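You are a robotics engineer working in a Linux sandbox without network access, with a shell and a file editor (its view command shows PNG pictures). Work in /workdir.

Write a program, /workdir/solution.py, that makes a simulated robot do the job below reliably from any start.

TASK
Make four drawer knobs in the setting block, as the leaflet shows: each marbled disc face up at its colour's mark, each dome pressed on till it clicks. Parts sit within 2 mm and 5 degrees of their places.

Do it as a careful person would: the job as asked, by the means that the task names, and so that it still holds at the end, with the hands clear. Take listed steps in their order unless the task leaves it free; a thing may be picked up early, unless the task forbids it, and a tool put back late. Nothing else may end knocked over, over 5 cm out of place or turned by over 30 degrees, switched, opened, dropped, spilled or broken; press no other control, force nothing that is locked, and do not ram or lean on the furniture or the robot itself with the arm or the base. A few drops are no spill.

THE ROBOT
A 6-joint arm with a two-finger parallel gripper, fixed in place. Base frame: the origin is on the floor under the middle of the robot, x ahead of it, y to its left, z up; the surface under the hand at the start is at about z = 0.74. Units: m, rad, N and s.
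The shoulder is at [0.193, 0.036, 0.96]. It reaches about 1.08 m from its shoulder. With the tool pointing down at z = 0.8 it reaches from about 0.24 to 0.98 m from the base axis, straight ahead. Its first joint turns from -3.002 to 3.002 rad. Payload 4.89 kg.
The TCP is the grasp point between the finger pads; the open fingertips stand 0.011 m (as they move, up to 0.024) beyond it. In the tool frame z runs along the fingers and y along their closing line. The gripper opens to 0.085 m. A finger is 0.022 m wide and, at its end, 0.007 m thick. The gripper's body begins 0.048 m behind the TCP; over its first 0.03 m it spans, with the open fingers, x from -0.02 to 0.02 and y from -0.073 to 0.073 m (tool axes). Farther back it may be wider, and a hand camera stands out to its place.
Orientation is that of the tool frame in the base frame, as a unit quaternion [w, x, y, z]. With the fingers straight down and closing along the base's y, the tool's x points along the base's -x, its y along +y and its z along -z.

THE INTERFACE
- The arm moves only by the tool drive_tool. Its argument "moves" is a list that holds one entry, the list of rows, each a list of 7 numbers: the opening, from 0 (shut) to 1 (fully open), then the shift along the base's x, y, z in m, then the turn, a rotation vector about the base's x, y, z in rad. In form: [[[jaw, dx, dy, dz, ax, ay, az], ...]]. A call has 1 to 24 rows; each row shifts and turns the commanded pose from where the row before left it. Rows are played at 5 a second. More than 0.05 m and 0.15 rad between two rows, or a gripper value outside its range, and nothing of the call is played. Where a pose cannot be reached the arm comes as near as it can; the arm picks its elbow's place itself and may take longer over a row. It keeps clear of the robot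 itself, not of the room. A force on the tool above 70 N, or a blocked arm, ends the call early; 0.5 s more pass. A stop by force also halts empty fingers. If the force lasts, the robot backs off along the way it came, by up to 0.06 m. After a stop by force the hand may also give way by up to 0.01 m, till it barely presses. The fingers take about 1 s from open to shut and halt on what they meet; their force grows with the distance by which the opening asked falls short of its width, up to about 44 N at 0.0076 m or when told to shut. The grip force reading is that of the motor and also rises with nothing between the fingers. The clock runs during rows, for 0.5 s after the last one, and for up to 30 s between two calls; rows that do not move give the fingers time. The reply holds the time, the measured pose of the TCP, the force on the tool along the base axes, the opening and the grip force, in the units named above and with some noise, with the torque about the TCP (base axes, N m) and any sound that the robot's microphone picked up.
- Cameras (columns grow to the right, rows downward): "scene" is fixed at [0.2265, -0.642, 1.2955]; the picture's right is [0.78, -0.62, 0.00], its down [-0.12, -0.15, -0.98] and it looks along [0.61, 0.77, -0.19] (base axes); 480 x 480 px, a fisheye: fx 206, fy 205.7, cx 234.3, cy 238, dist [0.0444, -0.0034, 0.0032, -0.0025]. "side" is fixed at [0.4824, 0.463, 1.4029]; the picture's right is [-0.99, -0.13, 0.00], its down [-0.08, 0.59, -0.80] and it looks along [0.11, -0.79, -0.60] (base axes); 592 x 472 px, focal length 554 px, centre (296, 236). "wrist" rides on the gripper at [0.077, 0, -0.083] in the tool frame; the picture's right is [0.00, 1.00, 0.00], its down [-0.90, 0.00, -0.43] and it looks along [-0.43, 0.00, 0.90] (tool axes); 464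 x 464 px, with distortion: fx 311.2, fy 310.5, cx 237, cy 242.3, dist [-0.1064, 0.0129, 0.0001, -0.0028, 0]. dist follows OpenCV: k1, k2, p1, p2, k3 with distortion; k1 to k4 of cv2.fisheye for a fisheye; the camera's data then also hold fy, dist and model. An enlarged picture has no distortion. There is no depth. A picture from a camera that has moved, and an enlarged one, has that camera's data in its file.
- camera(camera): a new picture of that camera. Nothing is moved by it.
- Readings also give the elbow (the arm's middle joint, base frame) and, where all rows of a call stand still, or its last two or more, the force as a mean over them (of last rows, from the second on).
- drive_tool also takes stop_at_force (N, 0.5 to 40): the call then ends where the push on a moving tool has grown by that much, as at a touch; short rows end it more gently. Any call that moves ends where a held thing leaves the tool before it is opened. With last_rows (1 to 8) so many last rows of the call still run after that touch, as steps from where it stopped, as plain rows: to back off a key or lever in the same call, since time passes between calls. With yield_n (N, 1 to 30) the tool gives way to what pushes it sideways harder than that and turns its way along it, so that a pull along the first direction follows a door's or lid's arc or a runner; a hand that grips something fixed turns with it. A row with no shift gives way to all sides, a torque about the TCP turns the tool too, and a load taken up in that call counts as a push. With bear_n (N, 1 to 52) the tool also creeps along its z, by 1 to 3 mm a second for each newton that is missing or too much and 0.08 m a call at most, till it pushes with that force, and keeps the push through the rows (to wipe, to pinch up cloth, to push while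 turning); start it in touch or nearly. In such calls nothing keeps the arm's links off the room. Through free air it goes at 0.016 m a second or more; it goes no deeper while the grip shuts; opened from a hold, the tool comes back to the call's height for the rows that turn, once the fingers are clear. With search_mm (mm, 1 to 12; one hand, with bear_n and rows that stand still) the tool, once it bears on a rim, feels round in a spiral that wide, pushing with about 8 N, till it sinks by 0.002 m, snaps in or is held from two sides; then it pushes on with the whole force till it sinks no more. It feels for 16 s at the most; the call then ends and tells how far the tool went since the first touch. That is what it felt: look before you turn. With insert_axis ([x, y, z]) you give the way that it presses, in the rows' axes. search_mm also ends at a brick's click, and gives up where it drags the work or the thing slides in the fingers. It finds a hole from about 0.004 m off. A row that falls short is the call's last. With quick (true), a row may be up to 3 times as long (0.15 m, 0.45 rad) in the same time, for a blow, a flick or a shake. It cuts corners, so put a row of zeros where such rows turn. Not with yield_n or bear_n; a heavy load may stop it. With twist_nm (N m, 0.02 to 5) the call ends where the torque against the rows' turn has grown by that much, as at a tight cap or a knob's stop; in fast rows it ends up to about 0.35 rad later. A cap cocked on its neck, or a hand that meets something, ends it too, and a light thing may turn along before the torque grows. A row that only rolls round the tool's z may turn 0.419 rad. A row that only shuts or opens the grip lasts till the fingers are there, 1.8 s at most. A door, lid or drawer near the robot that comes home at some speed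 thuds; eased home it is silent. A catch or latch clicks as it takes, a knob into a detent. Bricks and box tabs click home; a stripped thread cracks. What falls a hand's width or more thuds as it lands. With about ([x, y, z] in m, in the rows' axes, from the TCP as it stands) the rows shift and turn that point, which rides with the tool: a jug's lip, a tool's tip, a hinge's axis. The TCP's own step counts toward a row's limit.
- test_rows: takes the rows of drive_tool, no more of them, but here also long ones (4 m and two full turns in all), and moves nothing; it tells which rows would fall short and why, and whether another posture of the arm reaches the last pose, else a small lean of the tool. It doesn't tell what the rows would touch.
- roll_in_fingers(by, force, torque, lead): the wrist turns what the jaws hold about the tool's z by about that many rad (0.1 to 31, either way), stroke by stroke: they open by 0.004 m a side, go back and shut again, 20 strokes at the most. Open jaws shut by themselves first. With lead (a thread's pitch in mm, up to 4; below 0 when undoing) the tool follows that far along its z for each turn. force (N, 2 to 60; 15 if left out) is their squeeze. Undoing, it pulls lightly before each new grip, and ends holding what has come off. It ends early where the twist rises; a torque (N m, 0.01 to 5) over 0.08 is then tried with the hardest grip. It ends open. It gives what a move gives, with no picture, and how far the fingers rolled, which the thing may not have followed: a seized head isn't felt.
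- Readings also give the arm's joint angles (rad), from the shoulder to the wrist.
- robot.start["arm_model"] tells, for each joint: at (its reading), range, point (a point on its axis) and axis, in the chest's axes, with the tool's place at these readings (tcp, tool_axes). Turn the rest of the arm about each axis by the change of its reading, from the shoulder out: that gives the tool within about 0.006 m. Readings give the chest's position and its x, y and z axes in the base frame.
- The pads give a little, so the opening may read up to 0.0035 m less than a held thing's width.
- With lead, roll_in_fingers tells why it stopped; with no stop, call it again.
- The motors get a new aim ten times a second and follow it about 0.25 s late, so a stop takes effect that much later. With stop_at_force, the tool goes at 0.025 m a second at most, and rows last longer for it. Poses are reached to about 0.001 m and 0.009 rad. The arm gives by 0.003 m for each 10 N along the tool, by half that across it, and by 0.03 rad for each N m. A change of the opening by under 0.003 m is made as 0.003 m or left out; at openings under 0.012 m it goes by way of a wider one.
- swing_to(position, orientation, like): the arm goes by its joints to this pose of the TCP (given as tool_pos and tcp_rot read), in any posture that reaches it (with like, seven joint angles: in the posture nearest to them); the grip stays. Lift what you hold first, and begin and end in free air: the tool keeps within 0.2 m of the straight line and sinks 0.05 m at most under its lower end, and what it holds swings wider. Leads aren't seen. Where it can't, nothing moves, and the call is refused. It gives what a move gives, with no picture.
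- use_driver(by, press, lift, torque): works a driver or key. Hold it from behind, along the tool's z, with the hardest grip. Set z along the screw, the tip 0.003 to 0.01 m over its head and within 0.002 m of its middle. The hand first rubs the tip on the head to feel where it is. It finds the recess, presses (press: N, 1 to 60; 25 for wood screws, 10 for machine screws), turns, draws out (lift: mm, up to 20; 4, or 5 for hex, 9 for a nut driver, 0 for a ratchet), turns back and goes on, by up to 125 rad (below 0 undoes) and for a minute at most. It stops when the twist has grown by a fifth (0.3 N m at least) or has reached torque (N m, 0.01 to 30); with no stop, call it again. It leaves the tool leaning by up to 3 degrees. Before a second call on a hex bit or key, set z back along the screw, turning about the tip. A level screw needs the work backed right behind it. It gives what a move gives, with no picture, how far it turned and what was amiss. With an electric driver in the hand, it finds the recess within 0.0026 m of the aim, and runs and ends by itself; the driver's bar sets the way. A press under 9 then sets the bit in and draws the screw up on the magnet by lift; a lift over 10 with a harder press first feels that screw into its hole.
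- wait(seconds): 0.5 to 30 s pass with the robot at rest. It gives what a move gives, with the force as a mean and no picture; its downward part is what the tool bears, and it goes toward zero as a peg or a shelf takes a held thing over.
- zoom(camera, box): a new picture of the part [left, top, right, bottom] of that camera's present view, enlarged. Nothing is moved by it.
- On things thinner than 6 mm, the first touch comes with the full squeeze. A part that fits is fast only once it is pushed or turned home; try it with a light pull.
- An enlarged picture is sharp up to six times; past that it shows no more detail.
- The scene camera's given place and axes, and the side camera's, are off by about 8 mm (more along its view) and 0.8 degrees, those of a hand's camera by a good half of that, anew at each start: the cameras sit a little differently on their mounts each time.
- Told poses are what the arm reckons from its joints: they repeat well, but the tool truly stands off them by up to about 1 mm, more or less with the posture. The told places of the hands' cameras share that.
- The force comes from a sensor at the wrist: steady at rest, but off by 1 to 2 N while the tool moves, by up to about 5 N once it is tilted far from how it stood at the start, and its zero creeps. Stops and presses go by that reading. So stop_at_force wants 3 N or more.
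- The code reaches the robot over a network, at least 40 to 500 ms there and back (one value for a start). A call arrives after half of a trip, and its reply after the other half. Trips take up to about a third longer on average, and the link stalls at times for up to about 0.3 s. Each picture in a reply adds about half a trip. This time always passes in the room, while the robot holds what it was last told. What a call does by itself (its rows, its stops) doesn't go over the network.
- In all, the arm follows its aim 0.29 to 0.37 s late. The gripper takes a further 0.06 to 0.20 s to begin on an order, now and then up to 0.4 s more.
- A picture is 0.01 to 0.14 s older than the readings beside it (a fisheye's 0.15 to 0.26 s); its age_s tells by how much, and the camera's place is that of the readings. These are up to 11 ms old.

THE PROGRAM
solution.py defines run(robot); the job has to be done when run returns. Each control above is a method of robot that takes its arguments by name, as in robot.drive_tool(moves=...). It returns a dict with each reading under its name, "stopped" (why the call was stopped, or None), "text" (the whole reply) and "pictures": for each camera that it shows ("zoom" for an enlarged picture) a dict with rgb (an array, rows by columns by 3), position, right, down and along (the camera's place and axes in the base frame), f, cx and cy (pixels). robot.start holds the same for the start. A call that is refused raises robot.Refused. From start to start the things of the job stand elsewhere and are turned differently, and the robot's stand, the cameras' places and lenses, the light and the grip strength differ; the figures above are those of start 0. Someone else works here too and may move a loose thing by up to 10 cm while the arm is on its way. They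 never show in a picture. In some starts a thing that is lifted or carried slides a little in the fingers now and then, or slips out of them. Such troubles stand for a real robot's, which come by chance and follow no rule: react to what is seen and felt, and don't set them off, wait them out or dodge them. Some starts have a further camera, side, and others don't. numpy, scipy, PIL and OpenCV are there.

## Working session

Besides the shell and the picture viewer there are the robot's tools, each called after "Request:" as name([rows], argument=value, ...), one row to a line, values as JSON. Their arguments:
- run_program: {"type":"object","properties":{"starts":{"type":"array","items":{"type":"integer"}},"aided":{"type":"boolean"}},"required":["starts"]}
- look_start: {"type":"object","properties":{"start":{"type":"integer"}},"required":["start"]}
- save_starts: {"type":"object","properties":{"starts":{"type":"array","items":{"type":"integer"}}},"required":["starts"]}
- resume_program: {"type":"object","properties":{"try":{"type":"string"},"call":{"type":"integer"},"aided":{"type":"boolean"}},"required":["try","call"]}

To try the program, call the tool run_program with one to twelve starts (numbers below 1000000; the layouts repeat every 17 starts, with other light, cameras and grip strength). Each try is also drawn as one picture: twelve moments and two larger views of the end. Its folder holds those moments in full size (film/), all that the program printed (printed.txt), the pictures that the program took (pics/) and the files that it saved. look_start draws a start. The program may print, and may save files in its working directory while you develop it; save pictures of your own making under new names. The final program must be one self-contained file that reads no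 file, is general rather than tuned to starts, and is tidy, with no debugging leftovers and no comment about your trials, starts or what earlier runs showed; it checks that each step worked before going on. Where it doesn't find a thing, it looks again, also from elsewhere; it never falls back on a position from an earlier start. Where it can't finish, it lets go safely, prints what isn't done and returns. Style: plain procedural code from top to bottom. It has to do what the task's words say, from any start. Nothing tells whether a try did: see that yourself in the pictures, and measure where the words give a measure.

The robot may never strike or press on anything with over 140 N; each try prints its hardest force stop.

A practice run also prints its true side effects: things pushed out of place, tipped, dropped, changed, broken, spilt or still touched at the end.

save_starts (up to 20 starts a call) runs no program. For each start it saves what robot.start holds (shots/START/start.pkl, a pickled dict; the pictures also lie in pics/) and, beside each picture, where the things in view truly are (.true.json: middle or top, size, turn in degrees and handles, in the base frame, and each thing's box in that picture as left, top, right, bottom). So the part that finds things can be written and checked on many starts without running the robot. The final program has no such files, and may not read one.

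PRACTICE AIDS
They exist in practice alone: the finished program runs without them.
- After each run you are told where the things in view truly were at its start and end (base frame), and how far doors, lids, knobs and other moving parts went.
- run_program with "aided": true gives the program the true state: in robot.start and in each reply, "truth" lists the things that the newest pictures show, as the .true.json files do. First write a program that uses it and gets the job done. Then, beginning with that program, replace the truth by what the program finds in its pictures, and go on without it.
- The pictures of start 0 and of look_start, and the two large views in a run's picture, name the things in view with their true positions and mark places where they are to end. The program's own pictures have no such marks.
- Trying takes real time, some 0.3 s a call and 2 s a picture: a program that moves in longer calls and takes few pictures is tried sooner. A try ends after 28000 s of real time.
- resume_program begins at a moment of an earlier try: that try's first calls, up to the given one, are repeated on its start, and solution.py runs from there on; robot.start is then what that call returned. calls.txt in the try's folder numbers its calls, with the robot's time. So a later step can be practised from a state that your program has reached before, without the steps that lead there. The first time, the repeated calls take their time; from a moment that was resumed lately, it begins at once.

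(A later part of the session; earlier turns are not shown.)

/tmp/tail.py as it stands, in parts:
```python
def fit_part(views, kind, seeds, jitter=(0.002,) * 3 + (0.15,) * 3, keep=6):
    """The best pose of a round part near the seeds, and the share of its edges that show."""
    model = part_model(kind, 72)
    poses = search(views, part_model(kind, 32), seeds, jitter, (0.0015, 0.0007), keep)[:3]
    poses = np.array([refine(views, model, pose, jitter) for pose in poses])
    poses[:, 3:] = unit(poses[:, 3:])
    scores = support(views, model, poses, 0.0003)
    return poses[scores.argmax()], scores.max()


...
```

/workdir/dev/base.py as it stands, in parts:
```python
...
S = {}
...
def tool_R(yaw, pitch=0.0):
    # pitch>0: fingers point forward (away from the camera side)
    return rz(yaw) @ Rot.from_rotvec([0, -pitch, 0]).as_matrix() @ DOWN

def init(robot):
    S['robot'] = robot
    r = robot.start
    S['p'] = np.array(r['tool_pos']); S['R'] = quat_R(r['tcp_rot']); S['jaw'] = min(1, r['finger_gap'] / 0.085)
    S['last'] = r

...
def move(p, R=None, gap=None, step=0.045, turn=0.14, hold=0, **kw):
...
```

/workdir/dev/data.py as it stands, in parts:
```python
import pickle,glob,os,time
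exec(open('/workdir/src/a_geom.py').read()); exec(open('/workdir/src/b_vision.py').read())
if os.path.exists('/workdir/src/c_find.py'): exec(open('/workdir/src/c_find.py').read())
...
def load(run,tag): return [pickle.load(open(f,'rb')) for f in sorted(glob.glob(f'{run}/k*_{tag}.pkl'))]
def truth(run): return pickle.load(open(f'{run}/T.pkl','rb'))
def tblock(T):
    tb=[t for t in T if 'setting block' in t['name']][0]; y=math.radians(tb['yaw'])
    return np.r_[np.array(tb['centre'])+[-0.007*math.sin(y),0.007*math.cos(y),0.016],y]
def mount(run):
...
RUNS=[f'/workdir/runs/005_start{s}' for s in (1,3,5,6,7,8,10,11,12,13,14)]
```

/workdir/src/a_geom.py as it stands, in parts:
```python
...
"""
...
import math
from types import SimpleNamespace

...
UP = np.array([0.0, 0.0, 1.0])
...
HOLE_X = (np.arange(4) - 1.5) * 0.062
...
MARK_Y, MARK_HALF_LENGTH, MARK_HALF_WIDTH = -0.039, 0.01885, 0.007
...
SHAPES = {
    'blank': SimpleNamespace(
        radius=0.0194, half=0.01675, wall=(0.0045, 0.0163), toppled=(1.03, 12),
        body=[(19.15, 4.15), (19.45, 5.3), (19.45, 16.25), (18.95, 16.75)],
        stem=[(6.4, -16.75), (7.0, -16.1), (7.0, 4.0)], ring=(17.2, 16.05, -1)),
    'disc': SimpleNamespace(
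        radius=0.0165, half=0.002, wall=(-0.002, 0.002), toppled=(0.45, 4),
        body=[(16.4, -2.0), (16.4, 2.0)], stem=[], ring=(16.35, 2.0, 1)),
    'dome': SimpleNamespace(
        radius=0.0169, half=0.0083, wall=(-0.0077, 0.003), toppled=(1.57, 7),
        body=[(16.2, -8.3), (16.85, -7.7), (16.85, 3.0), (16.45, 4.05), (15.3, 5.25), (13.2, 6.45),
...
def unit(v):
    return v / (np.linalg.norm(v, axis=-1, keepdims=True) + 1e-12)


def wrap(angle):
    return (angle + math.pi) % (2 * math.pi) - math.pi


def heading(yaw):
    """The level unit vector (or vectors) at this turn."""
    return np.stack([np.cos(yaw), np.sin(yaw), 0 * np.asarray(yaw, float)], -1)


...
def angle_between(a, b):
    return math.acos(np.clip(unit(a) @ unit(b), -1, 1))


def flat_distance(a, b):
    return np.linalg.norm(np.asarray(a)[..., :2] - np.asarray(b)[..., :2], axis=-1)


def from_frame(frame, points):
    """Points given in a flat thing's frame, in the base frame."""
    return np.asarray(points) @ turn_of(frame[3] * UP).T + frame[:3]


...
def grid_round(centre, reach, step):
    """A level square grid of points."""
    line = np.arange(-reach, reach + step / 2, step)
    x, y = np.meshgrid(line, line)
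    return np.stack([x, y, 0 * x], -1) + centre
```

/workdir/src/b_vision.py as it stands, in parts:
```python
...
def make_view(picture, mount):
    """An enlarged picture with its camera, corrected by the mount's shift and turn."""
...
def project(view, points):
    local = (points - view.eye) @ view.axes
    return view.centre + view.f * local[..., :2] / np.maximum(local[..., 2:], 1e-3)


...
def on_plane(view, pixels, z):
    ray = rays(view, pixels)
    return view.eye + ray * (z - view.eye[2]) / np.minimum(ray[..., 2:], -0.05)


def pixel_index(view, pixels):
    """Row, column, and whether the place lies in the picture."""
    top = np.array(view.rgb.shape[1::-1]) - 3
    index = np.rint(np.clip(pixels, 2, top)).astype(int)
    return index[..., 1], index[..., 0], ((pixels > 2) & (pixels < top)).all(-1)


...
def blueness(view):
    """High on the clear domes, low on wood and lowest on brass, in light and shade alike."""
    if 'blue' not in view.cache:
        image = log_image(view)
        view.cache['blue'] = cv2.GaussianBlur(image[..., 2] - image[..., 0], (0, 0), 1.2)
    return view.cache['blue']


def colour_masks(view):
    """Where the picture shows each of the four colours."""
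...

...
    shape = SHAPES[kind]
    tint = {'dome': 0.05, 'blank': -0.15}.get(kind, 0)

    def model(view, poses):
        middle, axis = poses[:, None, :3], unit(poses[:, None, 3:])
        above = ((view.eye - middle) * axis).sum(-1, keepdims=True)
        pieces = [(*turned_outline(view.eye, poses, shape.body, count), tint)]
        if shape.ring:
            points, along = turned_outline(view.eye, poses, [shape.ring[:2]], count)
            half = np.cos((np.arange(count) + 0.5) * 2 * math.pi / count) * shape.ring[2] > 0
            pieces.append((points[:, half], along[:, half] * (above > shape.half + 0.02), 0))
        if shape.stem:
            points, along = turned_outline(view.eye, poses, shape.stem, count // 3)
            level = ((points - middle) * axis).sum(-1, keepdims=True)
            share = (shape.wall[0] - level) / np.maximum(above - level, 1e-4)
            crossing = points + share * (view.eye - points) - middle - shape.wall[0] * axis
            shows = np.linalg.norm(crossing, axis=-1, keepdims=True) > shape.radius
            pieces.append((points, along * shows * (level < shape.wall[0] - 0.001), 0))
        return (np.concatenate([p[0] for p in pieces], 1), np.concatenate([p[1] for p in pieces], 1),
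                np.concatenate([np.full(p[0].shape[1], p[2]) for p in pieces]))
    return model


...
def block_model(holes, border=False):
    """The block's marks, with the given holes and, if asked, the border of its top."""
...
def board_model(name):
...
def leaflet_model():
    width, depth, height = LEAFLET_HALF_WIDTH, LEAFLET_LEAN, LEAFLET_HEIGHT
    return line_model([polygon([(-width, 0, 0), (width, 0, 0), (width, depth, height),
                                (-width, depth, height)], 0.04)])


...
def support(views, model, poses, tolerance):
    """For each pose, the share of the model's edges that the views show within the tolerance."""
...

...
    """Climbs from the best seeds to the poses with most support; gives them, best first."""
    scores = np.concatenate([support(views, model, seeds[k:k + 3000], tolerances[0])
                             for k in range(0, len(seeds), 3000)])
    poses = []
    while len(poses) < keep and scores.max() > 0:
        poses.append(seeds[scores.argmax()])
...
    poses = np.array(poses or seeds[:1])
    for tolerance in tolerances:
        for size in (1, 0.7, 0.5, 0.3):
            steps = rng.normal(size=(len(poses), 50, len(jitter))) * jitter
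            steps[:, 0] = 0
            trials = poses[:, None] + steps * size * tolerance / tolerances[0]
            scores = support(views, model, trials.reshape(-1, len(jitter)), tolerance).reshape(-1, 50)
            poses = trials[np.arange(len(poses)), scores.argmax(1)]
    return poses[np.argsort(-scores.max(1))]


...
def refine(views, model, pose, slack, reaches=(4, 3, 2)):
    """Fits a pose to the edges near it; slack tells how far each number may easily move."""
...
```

View /workdir/my/m.png

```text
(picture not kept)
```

```bash
cd /workdir && sed -i 's/^BOARD_X, BOARD_Y, BOARD_HEIGHT = .*/BOARD_X, BOARD_Y, BOARD_HEIGHT = (-0.1193, 0.1193), (-0.0673, 0.0673), 0.009/; s/^RACK_X, RACK_Y, RACK_TOP = .*/RACK_X, RACK_Y, RACK_TOP = (-0.112, 0.112), (0.0185, 0.0575), 0.021/' src/a_geom.py
python - <<'E'
s=open('/workdir/src/b_vision.py').read()
a=s.index('def fit_part(')
open('/tmp/tail.py','w').write(s[a:])
open('/workdir/src/b_vision.py','w').write(s[:a])
E
cat > src/c_find.py <<'E'
# ---------------------------------------------------------------- finding things in views

def fit_level(views, model, seeds, jitter, tolerances):
    """The best pose of a level thing near the seeds, and the share of its edges that show."""
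    if not len(seeds):
        return None, 0.0
    pose = refine(views, model, search(views, model, np.array(seeds), jitter, tolerances)[0], jitter)
    return pose, support(views, model, pose[None], tolerances[-1])[0]


def find_block(views, top, holes):
    """Seeks the block wherever two patches of colour lie one pitch apart."""
    seeds = []
    for view in views:
        spots = []
        for mask in colour_masks(view).values():
            _, _, stats, centres = cv2.connectedComponentsWithStats(mask.astype(np.uint8))
            places = on_plane(view, centres, top)
            areas = stats[:, cv2.CC_STAT_AREA] * (np.linalg.norm(places - view.eye, axis=1) / view.f) ** 2
            spots += list(places[(areas > 80e-6) & (areas < 1500e-6)])
        for a, b in itertools.permutations(spots, 2):
            if 0.048 < flat_distance(a, b) < 0.076:
                frame = np.r_[a, math.atan2(b[1] - a[1], b[0] - a[0])]
                seeds += [np.r_[from_frame(frame, (-x, -MARK_Y, 0)), frame[3]] for x in HOLE_X[:3]]
    return fit_level(views, block_model(holes, border=True), seeds, (0.003, 0.003, 0, 0.04), (0.004, 0.002))


def browner_than_table(views, places, margin):
    """Tells for each place whether the views that show it show wood or brass there."""
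    votes = 0
    for view in views:
        row, column, inside = pixel_index(view, project(view, places))
        brown = blueness(view)[row, column] < np.quantile(blueness(view), 0.7) - margin
        votes = votes + inside * np.where(brown, 1, -1)
    return votes > 0


def find_board(views, name, centre, reach, taken):
    """Seeks a board in the midst of every stretch of wood that is not one of the taken places."""
    places = grid_round(centre, reach, 0.01)
    wood = browner_than_table(views, places + BOARD_HEIGHT * UP, 0.12)
    free = cv2.blur(wood.astype(np.float32), (11, 11)) > 0.7
    for place in taken:
        free &= flat_distance(places, place) > 0.1
    seeds = [np.r_[place, yaw] for place in places[free] for yaw in np.arange(0, 2 * math.pi, 0.12)]
    return fit_level(views, board_model(name), seeds, (0.004, 0.004, 0, 0.05), (0.005, 0.0025, 0.0012))


def find_leaflet(views, centre, facing):
    """Seeks the leaflet round a place, with its print turned roughly toward the viewer."""
    seeds = [np.r_[place, yaw] for place in grid_round(centre, 0.36, 0.02).reshape(-1, 3)
             for yaw in facing - math.pi / 2 + np.arange(-0.9, 0.91, 0.1)]
    return fit_level(views, leaflet_model(), seeds, (0.008, 0.008, 0, 0.04), (0.012, 0.006, 0.003))


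def tilted_axes(tilt, count):
    return heading(np.arange(count) * 2 * math.pi / count) * math.sin(tilt) + UP * math.cos(tilt)


def resting_height(kind, axes):
    """How high a part's middle stands over its lowest point."""
    shape = SHAPES[kind]
    radius, height = np.array(shape.body + shape.stem).T / 1000
    upward = unit(np.asarray(axes))[..., 2:]
    return (radius * np.sqrt(1 - np.minimum(upward ** 2, 1)) - height * upward).max(-1)


def poses_from(middles, axes):
    """Every pairing of the middles with the axes."""
    middles, axes = np.reshape(middles, (-1, 3)), np.reshape(axes, (-1, 3))
    return np.c_[np.repeat(middles, len(axes), 0), np.tile(axes, (len(middles), 1))]


def spot_parts(views, kind, centre, reach):
    """Rough poses and scores of what may be parts of this kind round a place on the table."""
    places = grid_round(centre, reach, 0.004).reshape(-1, 3)
    seeds = []
    for axes, lifts in ((UP, (0, 0.01, 0.02, 0.034)), (tilted_axes(*SHAPES[kind].toppled), (0.004,))):
        for lift in lifts:
            middles = places + (lift + resting_height(kind, axes).max()) * UP
            shown = np.all([pixel_index(view, project(view, middles))[2] for view in views], 0)
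            if kind == 'blank':
                shown &= browner_than_table(views, middles, 0.2)
            seeds.append(poses_from(middles[shown], axes))
    model = part_model(kind, 20)
    poses = search(views, model, np.concatenate(seeds), (0.002, 0.002, 0.004, 0.2, 0.2, 0.2),
                   (0.002, 0.001), keep=12, apart=0.015)
    poses[:, 3:] = unit(poses[:, 3:])
    found = []
    for pose, score in zip(poses, support(views, part_model(kind, 40), poses, 0.001)):
        if all(flat_distance(pose, other) > 0.024 for other, _ in found):
            found.append((pose, score))
    return found


def fit_part(views, kind, seeds, jitter=(0.002,) * 3 + (0.15,) * 3):
    """The best pose of a round part near the seeds, and the share of its edges that show."""
    model = part_model(kind, 72)
    poses = search(views, part_model(kind, 32), seeds, jitter, (0.0015, 0.0007))[:3]
    poses = np.array([refine(views, model, pose, jitter) for pose in poses])
    poses[:, 3:] = unit(poses[:, 3:])
    scores = support(views, model, poses, 0.0003)
    return poses[scores.argmax()], scores.max()


E
python - <<'E'
s=open('/workdir/src/b_vision.py').read()
s=s.replace('''def search(views, model, seeds, jitter, tolerances, keep=6):''','''def search(views, model, seeds, jitter, tolerances, keep=6, apart=0.0):''')
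s=s.replace('''        scores[(abs(seeds - poses[-1]) <= 2 * np.asarray(jitter) + 1e-9).all(1)] = -1
''','''        alike = (abs(seeds - poses[-1]) <= 2 * np.asarray(jitter) + 1e-9).all(1)
        scores[alike | (flat_distance(seeds, poses[-1]) < apart)] = -1
''')
s=s.replace("def part_model(kind, count=40):","def part_model(kind, count):")
open('/workdir/src/b_vision.py','w').write(s)
s=open('/workdir/src/a_geom.py').read()
s=s.replace("import math\n","import itertools\nimport math\n").replace("stem=None","stem=[]")
s=s.replace("wall=(0.0045, 0.0163),","wall=(0.0045, 0.0163), toppled=(1.03, 12),").replace("wall=(-0.002, 0.002),","wall=(-0.002, 0.002), toppled=(0.45, 4),").replace("wall=(-0.0077, 0.003),","wall=(-0.0077, 0.003), toppled=(1.57, 7),")
open('/workdir/src/a_geom.py','w').write(s)
E
cat > /tmp/a.py <<'E'
exec(open('/workdir/dev/data.py').read())
for run in RUNS:
    mt=mount(run); K=load(run,'survey'); T=truth(run); b=tblock(T); out=run[-7:]
    t0=time.time()
    for k in K:
        x,s=find_block([make_view(k['pic'],np.zeros(6))],.772,range(4)); out+=' [%.0f %.2f]'%(flat_distance(x,b)*1000 if s else -1,s)
    V=[make_view(k['pic'],mt) for k in K[1:]]; out+=' %.1fs'%(time.time()-t0); t0=time.time()
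    for name,tn in (('rack','blanks board'),('domes','dome board')):
        t=[t for t in T if t['name']==tn][0]; x0=np.r_[t['centre'][:2],.74,math.radians(t['yaw'])]
        x,s=find_board(V,name,np.r_[b[:2],.74],.5,[b]); out+=' | %s %.0f %.0f %.2f'%(name,flat_distance(x,x0)*1000,np.degrees(wrap(x[3]-x0[3])),s) if s else ' | NONE'
    out+=' %.1fs'%(time.time()-t0); t0=time.time()
    az=math.atan2(b[1],b[0]-.06); x,s=find_leaflet(V,np.r_[b[:2],.74]+.15*heading(az),az)
    L=[t for t in T if 'leaflet' in t['name']]
    if L:
        y=math.radians(L[0]['yaw']); o=np.array(L[0]['centre'])-0.0965*heading(y+math.pi/2); out+=' | leaf %.0f %.0f'%(flat_distance(x,o)*1000,np.degrees(wrap(x[3]-y)))
    print(out,'%.2f %.1fs'%(s,time.time()-t0))
E
python /tmp/a.py
```

```text
_start1 [916 0.50] [4 0.87] [6 0.90] [8 0.91] 1.1s | rack 433 91 0.46 | domes 347 93 0.52 8.5s | leaf 5 0 0.71 1.1s
_start3 [7 0.91] [5 0.92] [6 0.92] [8 0.92] 1.1s | rack 1 0 0.57 | domes 557 1 0.60 5.9s | leaf 4 -0 0.65 1.1s
_start5 [665 0.30] [7 0.83] [3 0.87] [2 0.90] 1.0s | rack 2 0 0.54 | domes 392 75 0.44 6.1s | leaf 5 0 0.71 1.1s
_start6 [285 0.43] [10 0.91] [10 0.91] [9 0.90] 0.9s | rack 536 10 0.68 | domes 1 -1 0.65 4.9s | leaf 6 -0 0.69 1.0s
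_start7 [6 0.92] [7 0.93] [5 0.92] [3 0.93] 1.0s | rack 565 8 0.68 | domes 2 0 0.66 6.3s | leaf 11 0 0.68 1.2s
_start8 [6 0.91] [4 0.88] [5 0.91] [9 0.92] 1.0s | rack 556 4 0.67 | domes 2 0 0.66 6.3s | leaf 6 0 0.73 0.9s
start10 [223 0.65] [7 0.91] [5 0.92] [4 0.93] 1.0s | rack 1 -0 0.62 | domes 551 178 0.60 7.1s | leaf 5 -0 0.72 1.0s
start11 [15 0.93] [16 0.92] [16 0.92] [14 0.94] 1.0s | rack 573 -5 0.60 | domes 353 96 0.47 7.7s | leaf 8 0 0.66 1.0s
start12 [1 0.93] [2 0.92] [2 0.92] [0 0.93] 1.1s | rack 570 17 0.56 | domes 0 0 0.55 7.0s 0.66 1.1s
start13 [2 0.93] [2 0.93] [2 0.94] [2 0.94] 1.0s | rack 550 3 0.61 | domes 549 177 0.56 7.9s | leaf 8 0 0.66 1.1s
start14 [2 0.59] [2 0.94] [1 0.92] [2 0.91] 1.0s | rack 550 -1 0.67 | domes 418 -95 0.39 6.2s | leaf 7 1 0.69 1.1s
```

```bash
cd /workdir && cat > /tmp/b.py <<'E'
exec(open('/workdir/dev/data.py').read())
for run in RUNS:
    mt=mount(run); V=[make_view(k['pic'],mt) for k in load(run,'over')]; T=truth(run)
    for kind,tn,vs in (('blank','blanks board',V[:2]),('disc','blanks board',V[:2]),('dome','dome board',V[2:])):
        c=np.r_[[t for t in T if t['name']==tn][0]['centre'][:2],.74]; t0=time.time()
        out=run[-7:]+' %5s'%kind
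        for p,s in spot_parts(vs,kind,c,.18)[:6]:
            t=min([t for t in T if t['name'].split()[-1] in SHAPES],key=lambda t:flat_distance(t['centre'],p)); e=np.linalg.norm(t['centre']-p[:3])*1000
            out+=' | %.2f'%s+(' e%.0f t%.0f/%d'%(e,np.degrees(angle_between(p[3:],UP)),t['tilt']) if t['name'].endswith(kind) and e<20 else ' X'+(t['name'][:4] if e<25 else ''))
        print(out,'%.1fs'%(time.time()-t0))
E
python /tmp/b.py
```

```text
_start1 blank | 0.91 e7 t6/0 | 0.79 e4 t57/59 | 0.78 e12 t49/0 | 0.64 e3 t4/0 | 0.47 Xgold | 0.39 X 1.3s
_start1  disc | 0.98 e1 t6/0 | 0.93 e2 t14/0 | 0.92 Xbras | 0.90 Xbras | 0.88 e0 t8/0 | 0.84 e1 t11/0 1.0s
_start1  dome | 0.80 e3 t27/0 | 0.83 e4 t7/180 | 0.70 e5 t87/31 | 0.39 e4 t15/0 | 0.35 X | 0.32 X 1.4s
_start3 blank | 0.93 e1 t2/0 | 0.89 e2 t11/0 | 0.83 e3 t21/0 | 0.78 e4 t6/0 | 0.48 Xgold 1.3s
_start3  disc | 0.94 e2 t2/0 | 0.91 e3 t4/0 | 0.88 e1 t4/0 | 0.82 Xbras | 0.80 Xbras | 0.78 e3 t0/0 1.0s
_start3  dome | 0.91 e3 t8/0 | 0.78 e3 t31/25 | 0.72 e4 t5/0 | 0.59 e4 t12/22 | 0.42 X | 0.42 X 1.5s
_start5 blank | 0.90 e1 t6/0 | 0.80 e4 t15/0 | 0.64 e10 t35/0 | 0.51 Xgold | 0.51 Xpurp 1.2s
_start5  disc | 0.96 e1 t11/0 | 0.94 e0 t10/0 | 0.89 Xbras | 0.84 e4 t11/0 | 0.82 e2 t10/0 | 0.81 Xbras 1.0s
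_start5  dome | 0.86 e4 t4/180 | 0.82 e4 t19/21 | 0.82 e15 t19/18 | 0.66 e10 t90/0 | 0.50 X | 0.50 X 1.4s
_start6 blank | 0.92 e3 t4/0 | 0.87 e4 t13/0 | 0.73 e4 t10/0 | 0.65 e9 t54/0 | 0.50 Xgold | 0.47 X 1.3s
_start6  disc | 0.94 e2 t1/0 | 0.86 e1 t5/0 | 0.86 e2 t10/0 | 0.82 e2 t11/0 | 0.85 Xbras | 0.83 Xbras 0.9s
_start6  dome | 0.85 e5 t2/180 | 0.85 e1 t32/33 | 0.75 e3 t16/23 | 0.64 e7 t31/19 | 0.45 X | 0.41 X 1.3s
_start7 blank | 0.91 e1 t6/0 | 0.90 e6 t8/1 | 0.83 e7 t19/0 | 0.70 e14 t47/0 | 0.50 Xgold 1.5s
_start7  disc | 0.94 e3 t11/0 | 0.90 e1 t11/0 | 0.88 e3 t12/0 | 0.88 e2 t21/0 | 0.87 Xbras | 0.85 Xbras 1.0s
_start7  dome | 0.89 e7 t10/180 | 0.82 e9 t16/0 | 0.74 e1 t15/0 | 0.61 e11 t11/0 | 0.52 X | 0.51 X 1.4s
_start8 blank | 0.86 e11 t8/0 | 0.82 e2 t66/59 | 0.80 e13 t13/0 | 0.76 e11 t20/0 | 0.49 Xgold | 0.40 X 1.3s
_start8  disc | 0.98 e5 t16/0 | 0.95 e6 t13/0 | 0.82 Xbras | 0.82 Xbras | 0.77 e4 t7/0 | 0.80 Xbras 0.9s
_start8  dome | 0.87 e3 t4/180 | 0.84 e14 t8/0 | 0.78 e2 t4/0 | 0.51 e4 t101/0 | 0.49 X | 0.49 X 1.2s
start10 blank | 0.91 e6 t10/0 | 0.88 e17 t48/0 | 0.81 e8 t30/0 | 0.53 Xgold 1.3s
start10  disc | 0.96 e1 t9/0 | 0.93 e3 t3/0 | 0.89 e1 t9/0 | 0.89 e1 t19/0 | 0.87 Xbras | 0.80 Xbras 1.0s
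start10  dome | 0.74 e7 t5/0 | 0.75 e4 t5/0 | 0.67 e5 t51/25 | 0.57 e3 t14/0 | 0.44 X | 0.43 X 1.4s
start11 blank | 0.87 e9 t5/0 | 0.76 e11 t9/0 | 0.71 e5 t58/59 | 0.64 e7 t16/0 | 0.47 Xgold | 0.34 X 1.3s
start11  disc | 0.96 e1 t15/0 | 0.94 e2 t9/0 | 0.90 Xbras | 0.85 Xbras | 0.85 e3 t2/0 | 0.82 e1 t5/0 0.9s
start11  dome | 0.83 e0 t10/0 | 0.72 e2 t91/24 | 0.68 e3 t35/23 | 0.67 e3 t27/0 | 0.49 X | 0.41 X 1.3s
start12 blank | 0.92 e3 t4/0 | 0.90 e3 t13/0 | 0.85 e3 t22/0 | 0.50 e6 t37/0 | 0.47 Xgold | 0.32 X 1.5s
start12  disc | 0.97 e1 t12/0 | 0.95 e1 t3/0 | 0.90 Xbras | 0.88 e2 t4/0 | 0.84 Xbras | 0.82 e7 t38/0 1.0s
start12  dome | 0.81 e3 t11/28 | 0.74 e8 t14/17 | 0.74 e9 t22/0 | 0.72 e2 t19/19 | 0.51 X | 0.49 X 1.5s
start13 blank | 0.92 e1 t1/0 | 0.90 e2 t9/0 | 0.85 e5 t7/0 | 0.71 e11 t14/0 | 0.54 Xgold 1.4s
start13  disc | 0.97 e2 t6/0 | 0.94 e1 t3/0 | 0.91 Xbras | 0.90 e2 t6/0 | 0.87 e1 t15/0 | 0.86 Xbras 1.0s
start13  dome | 0.91 e2 t5/0 | 0.80 e4 t9/0 | 0.78 e2 t16/23 | 0.72 e5 t16/20 | 0.54 X | 0.51 X 1.3s
start14 blank | 0.92 e2 t5/0 | 0.85 e8 t11/0 | 0.78 e5 t22/0 | 0.64 e1 t59/59 | 0.54 Xgold 1.3s
start14  disc | 0.92 e1 t6/0 | 0.94 e1 t12/0 | 0.88 Xbras | 0.88 e4 t7/0 | 0.87 e0 t7/0 | 0.78 Xbras 0.9s
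start14  dome | 0.85 e1 t3/0 | 0.84 e2 t15/20 | 0.74 e5 t4/0 | 0.70 e9 t9/0 | 0.50 X | 0.45 X 1.3s
```

```bash
cd /workdir && cat dev/base.py > solution.py && cat >> solution.py <<'E'
def run(robot):
    init(robot)
    for rows in ([[1,0.1,0,0,0,0,0]], [[1,0.1,0,0,0,0,0],[1,0.9,0,0,0,0,0],[1,-0.9,0,0,0,0,0]], [[1,0,0,0,0,0,2.5]], [[1,-0.45,0.05,0,0,0,0]]):
        try:
            r = robot.test_rows(moves=[rows]); print({k: v for k, v in r.items() if k not in ('pictures','truth')})
        except Exception as e: print('EXC', type(e), e)
    r = move(S['p'] + [0.05, 0.05, 0.05], tool_R(-0.7, 0.213), gap=0.045, hold=2); print({k: v for k, v in r.items() if k not in ('pictures','truth')})
    for g in (0.02, 0.042, 0.07):
        r = move(S['p'], gap=g); print(g, r['finger_gap'], r['time'])
    r = robot.zoom(camera='wrist', box=[100, 50, 300, 250]); print({k: v for k, v in r['pictures']['zoom'].items() if k != 'rgb'}, r['text'])
    r = robot.zoom(camera='wrist', box=[0, 0, 464, 300]); print({k: v for k, v in r['pictures']['zoom'].items() if k != 'rgb'}, r['pictures']['zoom']['rgb'].shape)
    r = robot.camera(camera='wrist'); print({k: v for k, v in r['pictures']['wrist'].items() if k != 'rgb'})
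E
python - <<'E'
import pickle,numpy as np
from scipy.spatial.transform import Rotation as R
for s in range(17):
    st=pickle.load(open(f'/workdir/shots/{s}/start.pkl','rb')); w=st['pictures']['wrist']; A=R.from_quat(np.roll(st['tcp_rot'],-1)).as_matrix()
    print(s,[l for l in st['text'].split('\n') if 'chest pos' in l or 'joint ang' in l],st['arm_model']['point'][0],((w['position']-np.array(st['tool_pos']))@A).round(3),w['rgb'].shape,w['f'])
E
```

```text
0 ['joint angles: [-1.309, -0.01, 0.0, 1.974, 1.963, 1.571, -1.311]', 'chest position: [-0.0, 0.0, 0.96]'] [0.06, 0.0, 0.0] [ 0.077  0.    -0.083] (464, 464, 3) 311.2
1 ['joint angles: [-1.312, 0.262, 0.0, 1.468, 1.73, 1.571, -1.314]', 'chest position: [0.0, -0.0, 0.9599]'] [0.06, 0.0, 0.0] [ 0.077 -0.    -0.083] (464, 464, 3) 311.2
2 ['joint angles: [-0.314, -0.007, 0.0, 1.761, 1.752, 1.571, -0.314]', 'chest position: [-0.0001, 0.0001, 0.96]'] [0.06, 0.0, 0.0] [ 0.077  0.    -0.083] (464, 464, 3) 311.2
3 ['joint angles: [-1.014, 0.124, 0.0, 1.611, 1.733, 1.571, -1.012]', 'chest position: [-0.0, 0.0, 0.96]'] [0.06, 0.0, 0.0] [ 0.077  0.    -0.083] (464, 464, 3) 311.2
4 ['joint angles: [-0.946, -0.012, 0.0, 1.712, 1.7, 1.569, -0.946]', 'chest position: [-0.0001, 0.0, 0.96]'] [0.06, 0.0, 0.0] [ 0.077 -0.    -0.083] (464, 464, 3) 311.2
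5 ['joint angles: [-1.442, 0.051, 0.0, 1.876, 1.927, 1.573, -1.443]', 'chest position: [-0.0, -0.0001, 0.9601]'] [0.06, 0.0, 0.0] [ 0.077  0.    -0.083] (464, 464, 3) 311.2
6 ['joint angles: [0.66, -0.054, 0.0, 1.915, 1.861, 1.571, 0.66]', 'chest position: [-0.0, -0.0002, 0.9601]'] [0.06, 0.0, 0.0] [ 0.077 -0.    -0.083] (464, 464, 3) 311.2
7 ['joint angles: [-1.145, 0.278, 0.0, 1.569, 1.847, 1.571, -1.147]', 'chest position: [-0.0, 0.0001, 0.96]'] [0.06, 0.0, 0.0] [ 0.077 -0.    -0.083] (464, 464, 3) 311.2
8 ['joint angles: [-0.066, 0.019, 0.0, 1.847, 1.864, 1.573, -0.066]', 'chest position: [-0.0, 0.0001, 0.96]'] [0.06, 0.0, 0.0] [ 0.077 -0.    -0.083] (464, 464, 3) 311.2
9 ['joint angles: [-0.12, 0.19, 0.0, 1.676, 1.866, 1.571, -0.122]', 'chest position: [-0.0, 0.0001, 0.9601]'] [0.06, 0.0, 0.0] [ 0.077 -0.    -0.083] (464, 464, 3) 311.2
10 ['joint angles: [-0.098, 0.162, 0.0, 1.567, 1.73, 1.571, -0.098]', 'chest position: [-0.0002, -0.0, 0.9599]'] [0.06, 0.0, 0.0] [ 0.078  0.    -0.082] (464, 464, 3) 311.2
11 ['joint angles: [-0.581, -0.017, 0.0, 1.977, 1.96, 1.571, -0.581]', 'chest position: [0.0001, 0.0, 0.96]'] [0.06, 0.0, 0.0] [ 0.079 -0.    -0.082] (464, 464, 3) 311.2
12 ['joint angles: [-0.719, 0.0, 0.0, 1.714, 1.716, 1.571, -0.721]', 'chest position: [-0.0, 0.0, 0.9599]'] [0.06, 0.0, 0.0] [ 0.077 -0.    -0.083] (464, 464, 3) 311.2
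13 ['joint angles: [-1.056, 0.086, 0.0, 1.648, 1.733, 1.571, -1.058]', 'chest position: [0.0001, -0.0002, 0.96]'] [0.06, 0.0, 0.0] [ 0.077  0.    -0.083] (464, 464, 3) 311.2
14 ['joint angles: [-0.333, 0.0, 0.0, 1.792, 1.792, 1.571, -0.332]', 'chest position: [-0.0001, -0.0003, 0.96]'] [0.06, 0.0, 0.0] [ 0.077  0.    -0.083] (464, 464, 3) 311.2
15 ['joint angles: [-1.639, -0.119, 0.0, 2.084, 1.965, 1.571, -1.639]', 'chest position: [-0.0001, -0.0003, 0.96]'] [0.06, 0.0, 0.0] [ 0.077  0.    -0.083] (464, 464, 3) 311.2
16 ['joint angles: [0.881, 0.175, 0.0, 1.646, 1.819, 1.571, 0.881]', 'chest position: [-0.0002, 0.0, 0.96]'] [0.06, 0.0, 0.0] [ 0.077 -0.    -0.083] (464, 464, 3) 311.2
```

Request:
run_program(starts=[0], aided=true)

```text
start 0: the program ran to its end; ended at 11 s after 11 calls; force stops 0; side effects: none; picture: runs/006_start0/film.png
truly, at the start (base frame, m): knob setting block middle [0.604, -0.298, 0.756], turned -99.0 degrees; brass knob blank middle [0.887, -0.057, 0.766], turned -135.0 degrees; teal marbled disc middle [0.746, -0.089, 0.76], turned -135.0 degrees; brass knob blank middle [0.842, -0.101, 0.766], turned -135.0 degrees; purple marbled disc middle [0.829, -0.008, 0.76], turned -85.0 degrees; brass knob blank middle [0.798, -0.145, 0.766], turned -135.0 degrees; pink marbled disc middle [0.705, -0.13, 0.76], turned -35.0 degrees; brass knob blank middle [0.753, -0.189, 0.766], turned -135.0 degrees; gold marbled disc middle [0.787, -0.049, 0.76], turned 15.0 degrees; clear dome middle [0.442, -0.401, 0.757], turned 78.0 degrees; clear dome middle [0.315, -0.518, 0.757], turned 114.0 degrees; clear dome middle [0.467, -0.501, 0.757], turned -88.0 degrees; clear dome middle [0.401, -0.547, 0.763], turned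 24.0 degrees; dome board middle [0.404, -0.488, 0.749], turned -126.0 degrees; clean stir stick middle [0.314, -0.753, 0.839], turned 126.0 degrees; stick pot middle [0.294, -0.767, 0.804], turned -45.0 degrees
truly, at the end (base frame, m): knob setting block middle [0.604, -0.298, 0.756], turned -99.0 degrees; brass knob blank middle [0.887, -0.057, 0.766], turned -135.0 degrees; teal marbled disc middle [0.746, -0.089, 0.76], turned -135.0 degrees; brass knob blank middle [0.842, -0.101, 0.766], turned -135.0 degrees; purple marbled disc middle [0.829, -0.008, 0.76], turned -85.0 degrees; brass knob blank middle [0.798, -0.145, 0.766], turned -135.0 degrees; pink marbled disc middle [0.705, -0.13, 0.76], turned -35.0 degrees; brass knob blank middle [0.753, -0.189, 0.766], turned -135.0 degrees; gold marbled disc middle [0.787, -0.049, 0.76], turned 15.0 degrees; clear dome middle [0.442, -0.401, 0.757], turned 78.0 degrees; clear dome middle [0.315, -0.518, 0.757], turned 114.0 degrees; clear dome middle [0.467, -0.501, 0.757], turned -88.0 degrees; clear dome middle [0.401, -0.547, 0.763], turned 24.0 degrees; dome board middle [0.404, -0.488, 0.749], turned -126.0 degrees; clean stir stick middle [0.314, -0.753, 0.839], turned 126.0 degrees
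her posture of the arm reaches the last pose)', 'would fall short': 'row 1 (row 1: joint 6 at its end (1 is at the shoulder); short by 0.002 m and 0.75 rad; another posture of the arm reaches the last pose)'}
{'stopped': None, 'text': "would fall short: row 1 (row 1: the arm would meet the robot's body; short by 0.235 m and 0.0 rad; no clear posture reaches the last pose from here)", 'would fall short': "row 1 (row 1: the arm would meet the robot's body; short by 0.235 m and 0.0 rad; no clear posture reaches the last pose from here)"}
{'stopped': None, 'text': "time: 3.9\ntool_pos: [0.3579, -0.3574, 1.0423]\ntcp_rot: [0.101, 0.341, 0.934, -0.036]\ncontact_force: [0.5, 1.3, 1.6]\nmean force: [0.49, 1.18, 1.48]\nmoment: [-0.14, 0.1, -0.04]\nfinger_gap: 0.0451\ngripper_force: 0.0\njoint angles: [-1.229, -0.19, 0.0, 2.063, 2.058, 1.461, -0.518]\nelbow: [0.0398, 0.0781, 1.3769]\njoints allow a turn about the tool's z of: [3.491, -2.443]\nchest position: [-0.0, 0.0, 0.96]\nchest axes: [[1.0, 0.0, 0.0], [0.0, 1.0, 0.0], [0.0, 0.0, 1.0]]", 'time': 3.9, 'tool_pos': [0.3579, -0.3574, 1.0423], 'tcp_rot': [0.101, 0.341, 0.934, -0.036], 'contact_force': [0.5, 1.3, 1.6], 'mean force': [0.49, 1.18, 1.48], 'moment': [-0.14, 0.1, -0.04], 'finger_gap': 0.0451, 'gripper_force': 0.0, 'joint angles': [-1.229, -0.19, 0.0, 2.063, 2.058, 1.461, -0.518], 'elbow': [0.0398, 0.0781, 1.3769], "joints allow a turn about the tool's z of": [3.491, -2.443], 'chest position': [-0.0, 0.0, 0.96], 'chest axes': [[1.0, 0.0, 0.0], [0.0, 1.0, 0.0], [0.0, 0.0, 1.0]]}
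0.02 0.0203 5.5
0.042 0.0424 7.2
0.07 0.0704 8.8
{'position': array([ 0.2867, -0.2977,  1.1071]), 'right': array([6.423e-01, 7.664e-01, 7.000e-04]), 'down': array([ 0.605 , -0.5076,  0.6134]), 'along': array([ 0.4705, -0.3936, -0.7898]), 'f': 677.2, 'cx': 317.6, 'cy': 446.7, 'age_s': 0.134} 2.18 times; it has an f, cx and cy of its own
{'position': array([ 0.2867, -0.2977,  1.1071]), 'right': array([6.423e-01, 7.664e-01, 7.000e-04]), 'down': array([ 0.605 , -0.5076,  0.6133]), 'along': array([ 0.4705, -0.3936, -0.7898]), 'f': 269.4, 'cx': 234.4, 'cy': 245.4, 'age_s': 0.109} (464, 464, 3)
{'position': array([ 0.2867, -0.2977,  1.1071]), 'right': array([6.423e-01, 7.664e-01, 7.000e-04]), 'down': array([ 0.605 , -0.5076,  0.6134]), 'along': array([ 0.4705, -0.3936, -0.7898]), 'f': 311.2, 'cx': 237.0, 'cy': 242.3, 'fy': 310.5, 'dist': array([-1.064e-01,  1.290e-02,  1.000e-04, -2.800e-03,  0.000e+00]), 'model': 'radial', 'age_s': 0.137}
```

```bash
cd /workdir && head -3 runs/006_start0/printed.txt | cut -c1-600; cat runs/006_start0/calls.txt | cut -c1-200; ls runs/006_start0/pics; cat runs/006_start0/pics/001*.json; grep -h "stop\|Stop" runs/004_start0/printed.txt | cut -c1-300 | head -5; python - <<'E'
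import pickle,numpy as np
for s in (0,3,7,11,16):
    w=pickle.load(open(f'/workdir/shots/{s}/start.pkl','rb'))['pictures']['wrist']; print({k:v for k,v in w.items() if k in('f','fy','cx','cy','dist')})
E
```

```text
{'stopped': None, 'text': 'every row is in reach', 'every row is in reach': ''}
{'stopped': None, 'text': 'would fall short: row 2, 3 (row 2: joint 3 at its end (1 is at the shoulder); short by 0.466 m and 0.0 rad; another posture of the arm reaches the last pose)', 'would fall short': 'row 2, 3 (row 2: joint 3 at its end (1 is at the shoulder); short by 0.466 m and 0.0 rad; another posture of the arm reaches the last pose)'}
{'stopped': None, 'text': 'would fall short: row 1 (row 1: joint 6 at its end (1 is at the shoulder); short by 0.002 m and 0.75 rad; another posture of the arm reaches the last pose)', 'would fall short': 'row 1 (row 1: joint 6 at its end (1 is at the shoulder); short by 0.002 m and 0.75 rad; another posture of the arm reaches the last pose)'}
1 0.2 s test_rows
2 0.6 s test_rows
3 0.9 s test_rows
4 1.3 s test_rows
5 3.9 s drive_tool
6 5.5 s drive_tool
7 7.2 s drive_tool
8 8.8 s drive_tool
9 9.2 s zoom
10 9.7 s zoom
11 10.2 s camera
000_scene.json
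000_scene.png
000_side.json
000_side.png
000_wrist.json
000_wrist.png
010_zoom.json
010_zoom.png
011_zoom.json
011_zoom.png
012_wrist.json
012_wrist.png
    109.9 [0.626, -0.2072, 0.8061] [0.5, -0.1, 0.8] 0.0387 41.5 stopped in row 11: the force on the tool changed by as much as was asked; the commanded pose now lies on the row's line, as far along as the tool got ["stopped in row 11: the force on the tool changed by as much as was asked; the comman
    151.0 [0.6254, -0.2068, 0.8148] [-0.1, -0.6, 0.9] 0.0333 43.8 stopped in row 12: the force on the tool changed by as much as was asked; the commanded pose now lies on the row's line, as far along as the tool got ["stopped in row 12: the force on the tool changed by as much as was asked; the comm
    190.9 [0.6263, -0.2077, 0.8195] [-0.3, -0.5, 1.5] 0.0336 43.8 stopped in row 8: the force on the tool changed by as much as was asked; the commanded pose now lies on the row's line, as far along as the tool got ["stopped in row 8: the force on the tool changed by as much as was asked; the comman
    202.3 [0.6265, -0.2078, 0.8283] [-0.3, 0.1, 1.2] 0.0 35.4 stopped in row 17: the force on the tool changed by as much as was asked; the commanded pose now lies on the row's line, as far along as the tool got ["stopped in row 17: the force on the tool changed by as much as was asked; the commande
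{'f': 311.2, 'cx': 237.0, 'cy': 242.3, 'fy': 310.5, 'dist': array([-1.064e-01,  1.290e-02,  1.000e-04, -2.800e-03,  0.000e+00])}
{'f': 311.2, 'cx': 237.0, 'cy': 242.3, 'fy': 310.5, 'dist': array([-1.064e-01,  1.290e-02,  1.000e-04, -2.800e-03,  0.000e+00])}
{'f': 311.2, 'cx': 237.0, 'cy': 242.3, 'fy': 310.5, 'dist': array([-1.064e-01,  1.290e-02,  1.000e-04, -2.800e-03,  0.000e+00])}
{'f': 311.2, 'cx': 237.0, 'cy': 242.3, 'fy': 310.5, 'dist': array([-1.064e-01,  1.290e-02,  1.000e-04, -2.800e-03,  0.000e+00])}
{'f': 311.2, 'cx': 237.0, 'cy': 242.3, 'fy': 310.5, 'dist': array([-1.064e-01,  1.290e-02,  1.000e-04, -2.800e-03,  0.000e+00])}cat: 'runs/006_start0/pics/001*.json': No such file or directory
```

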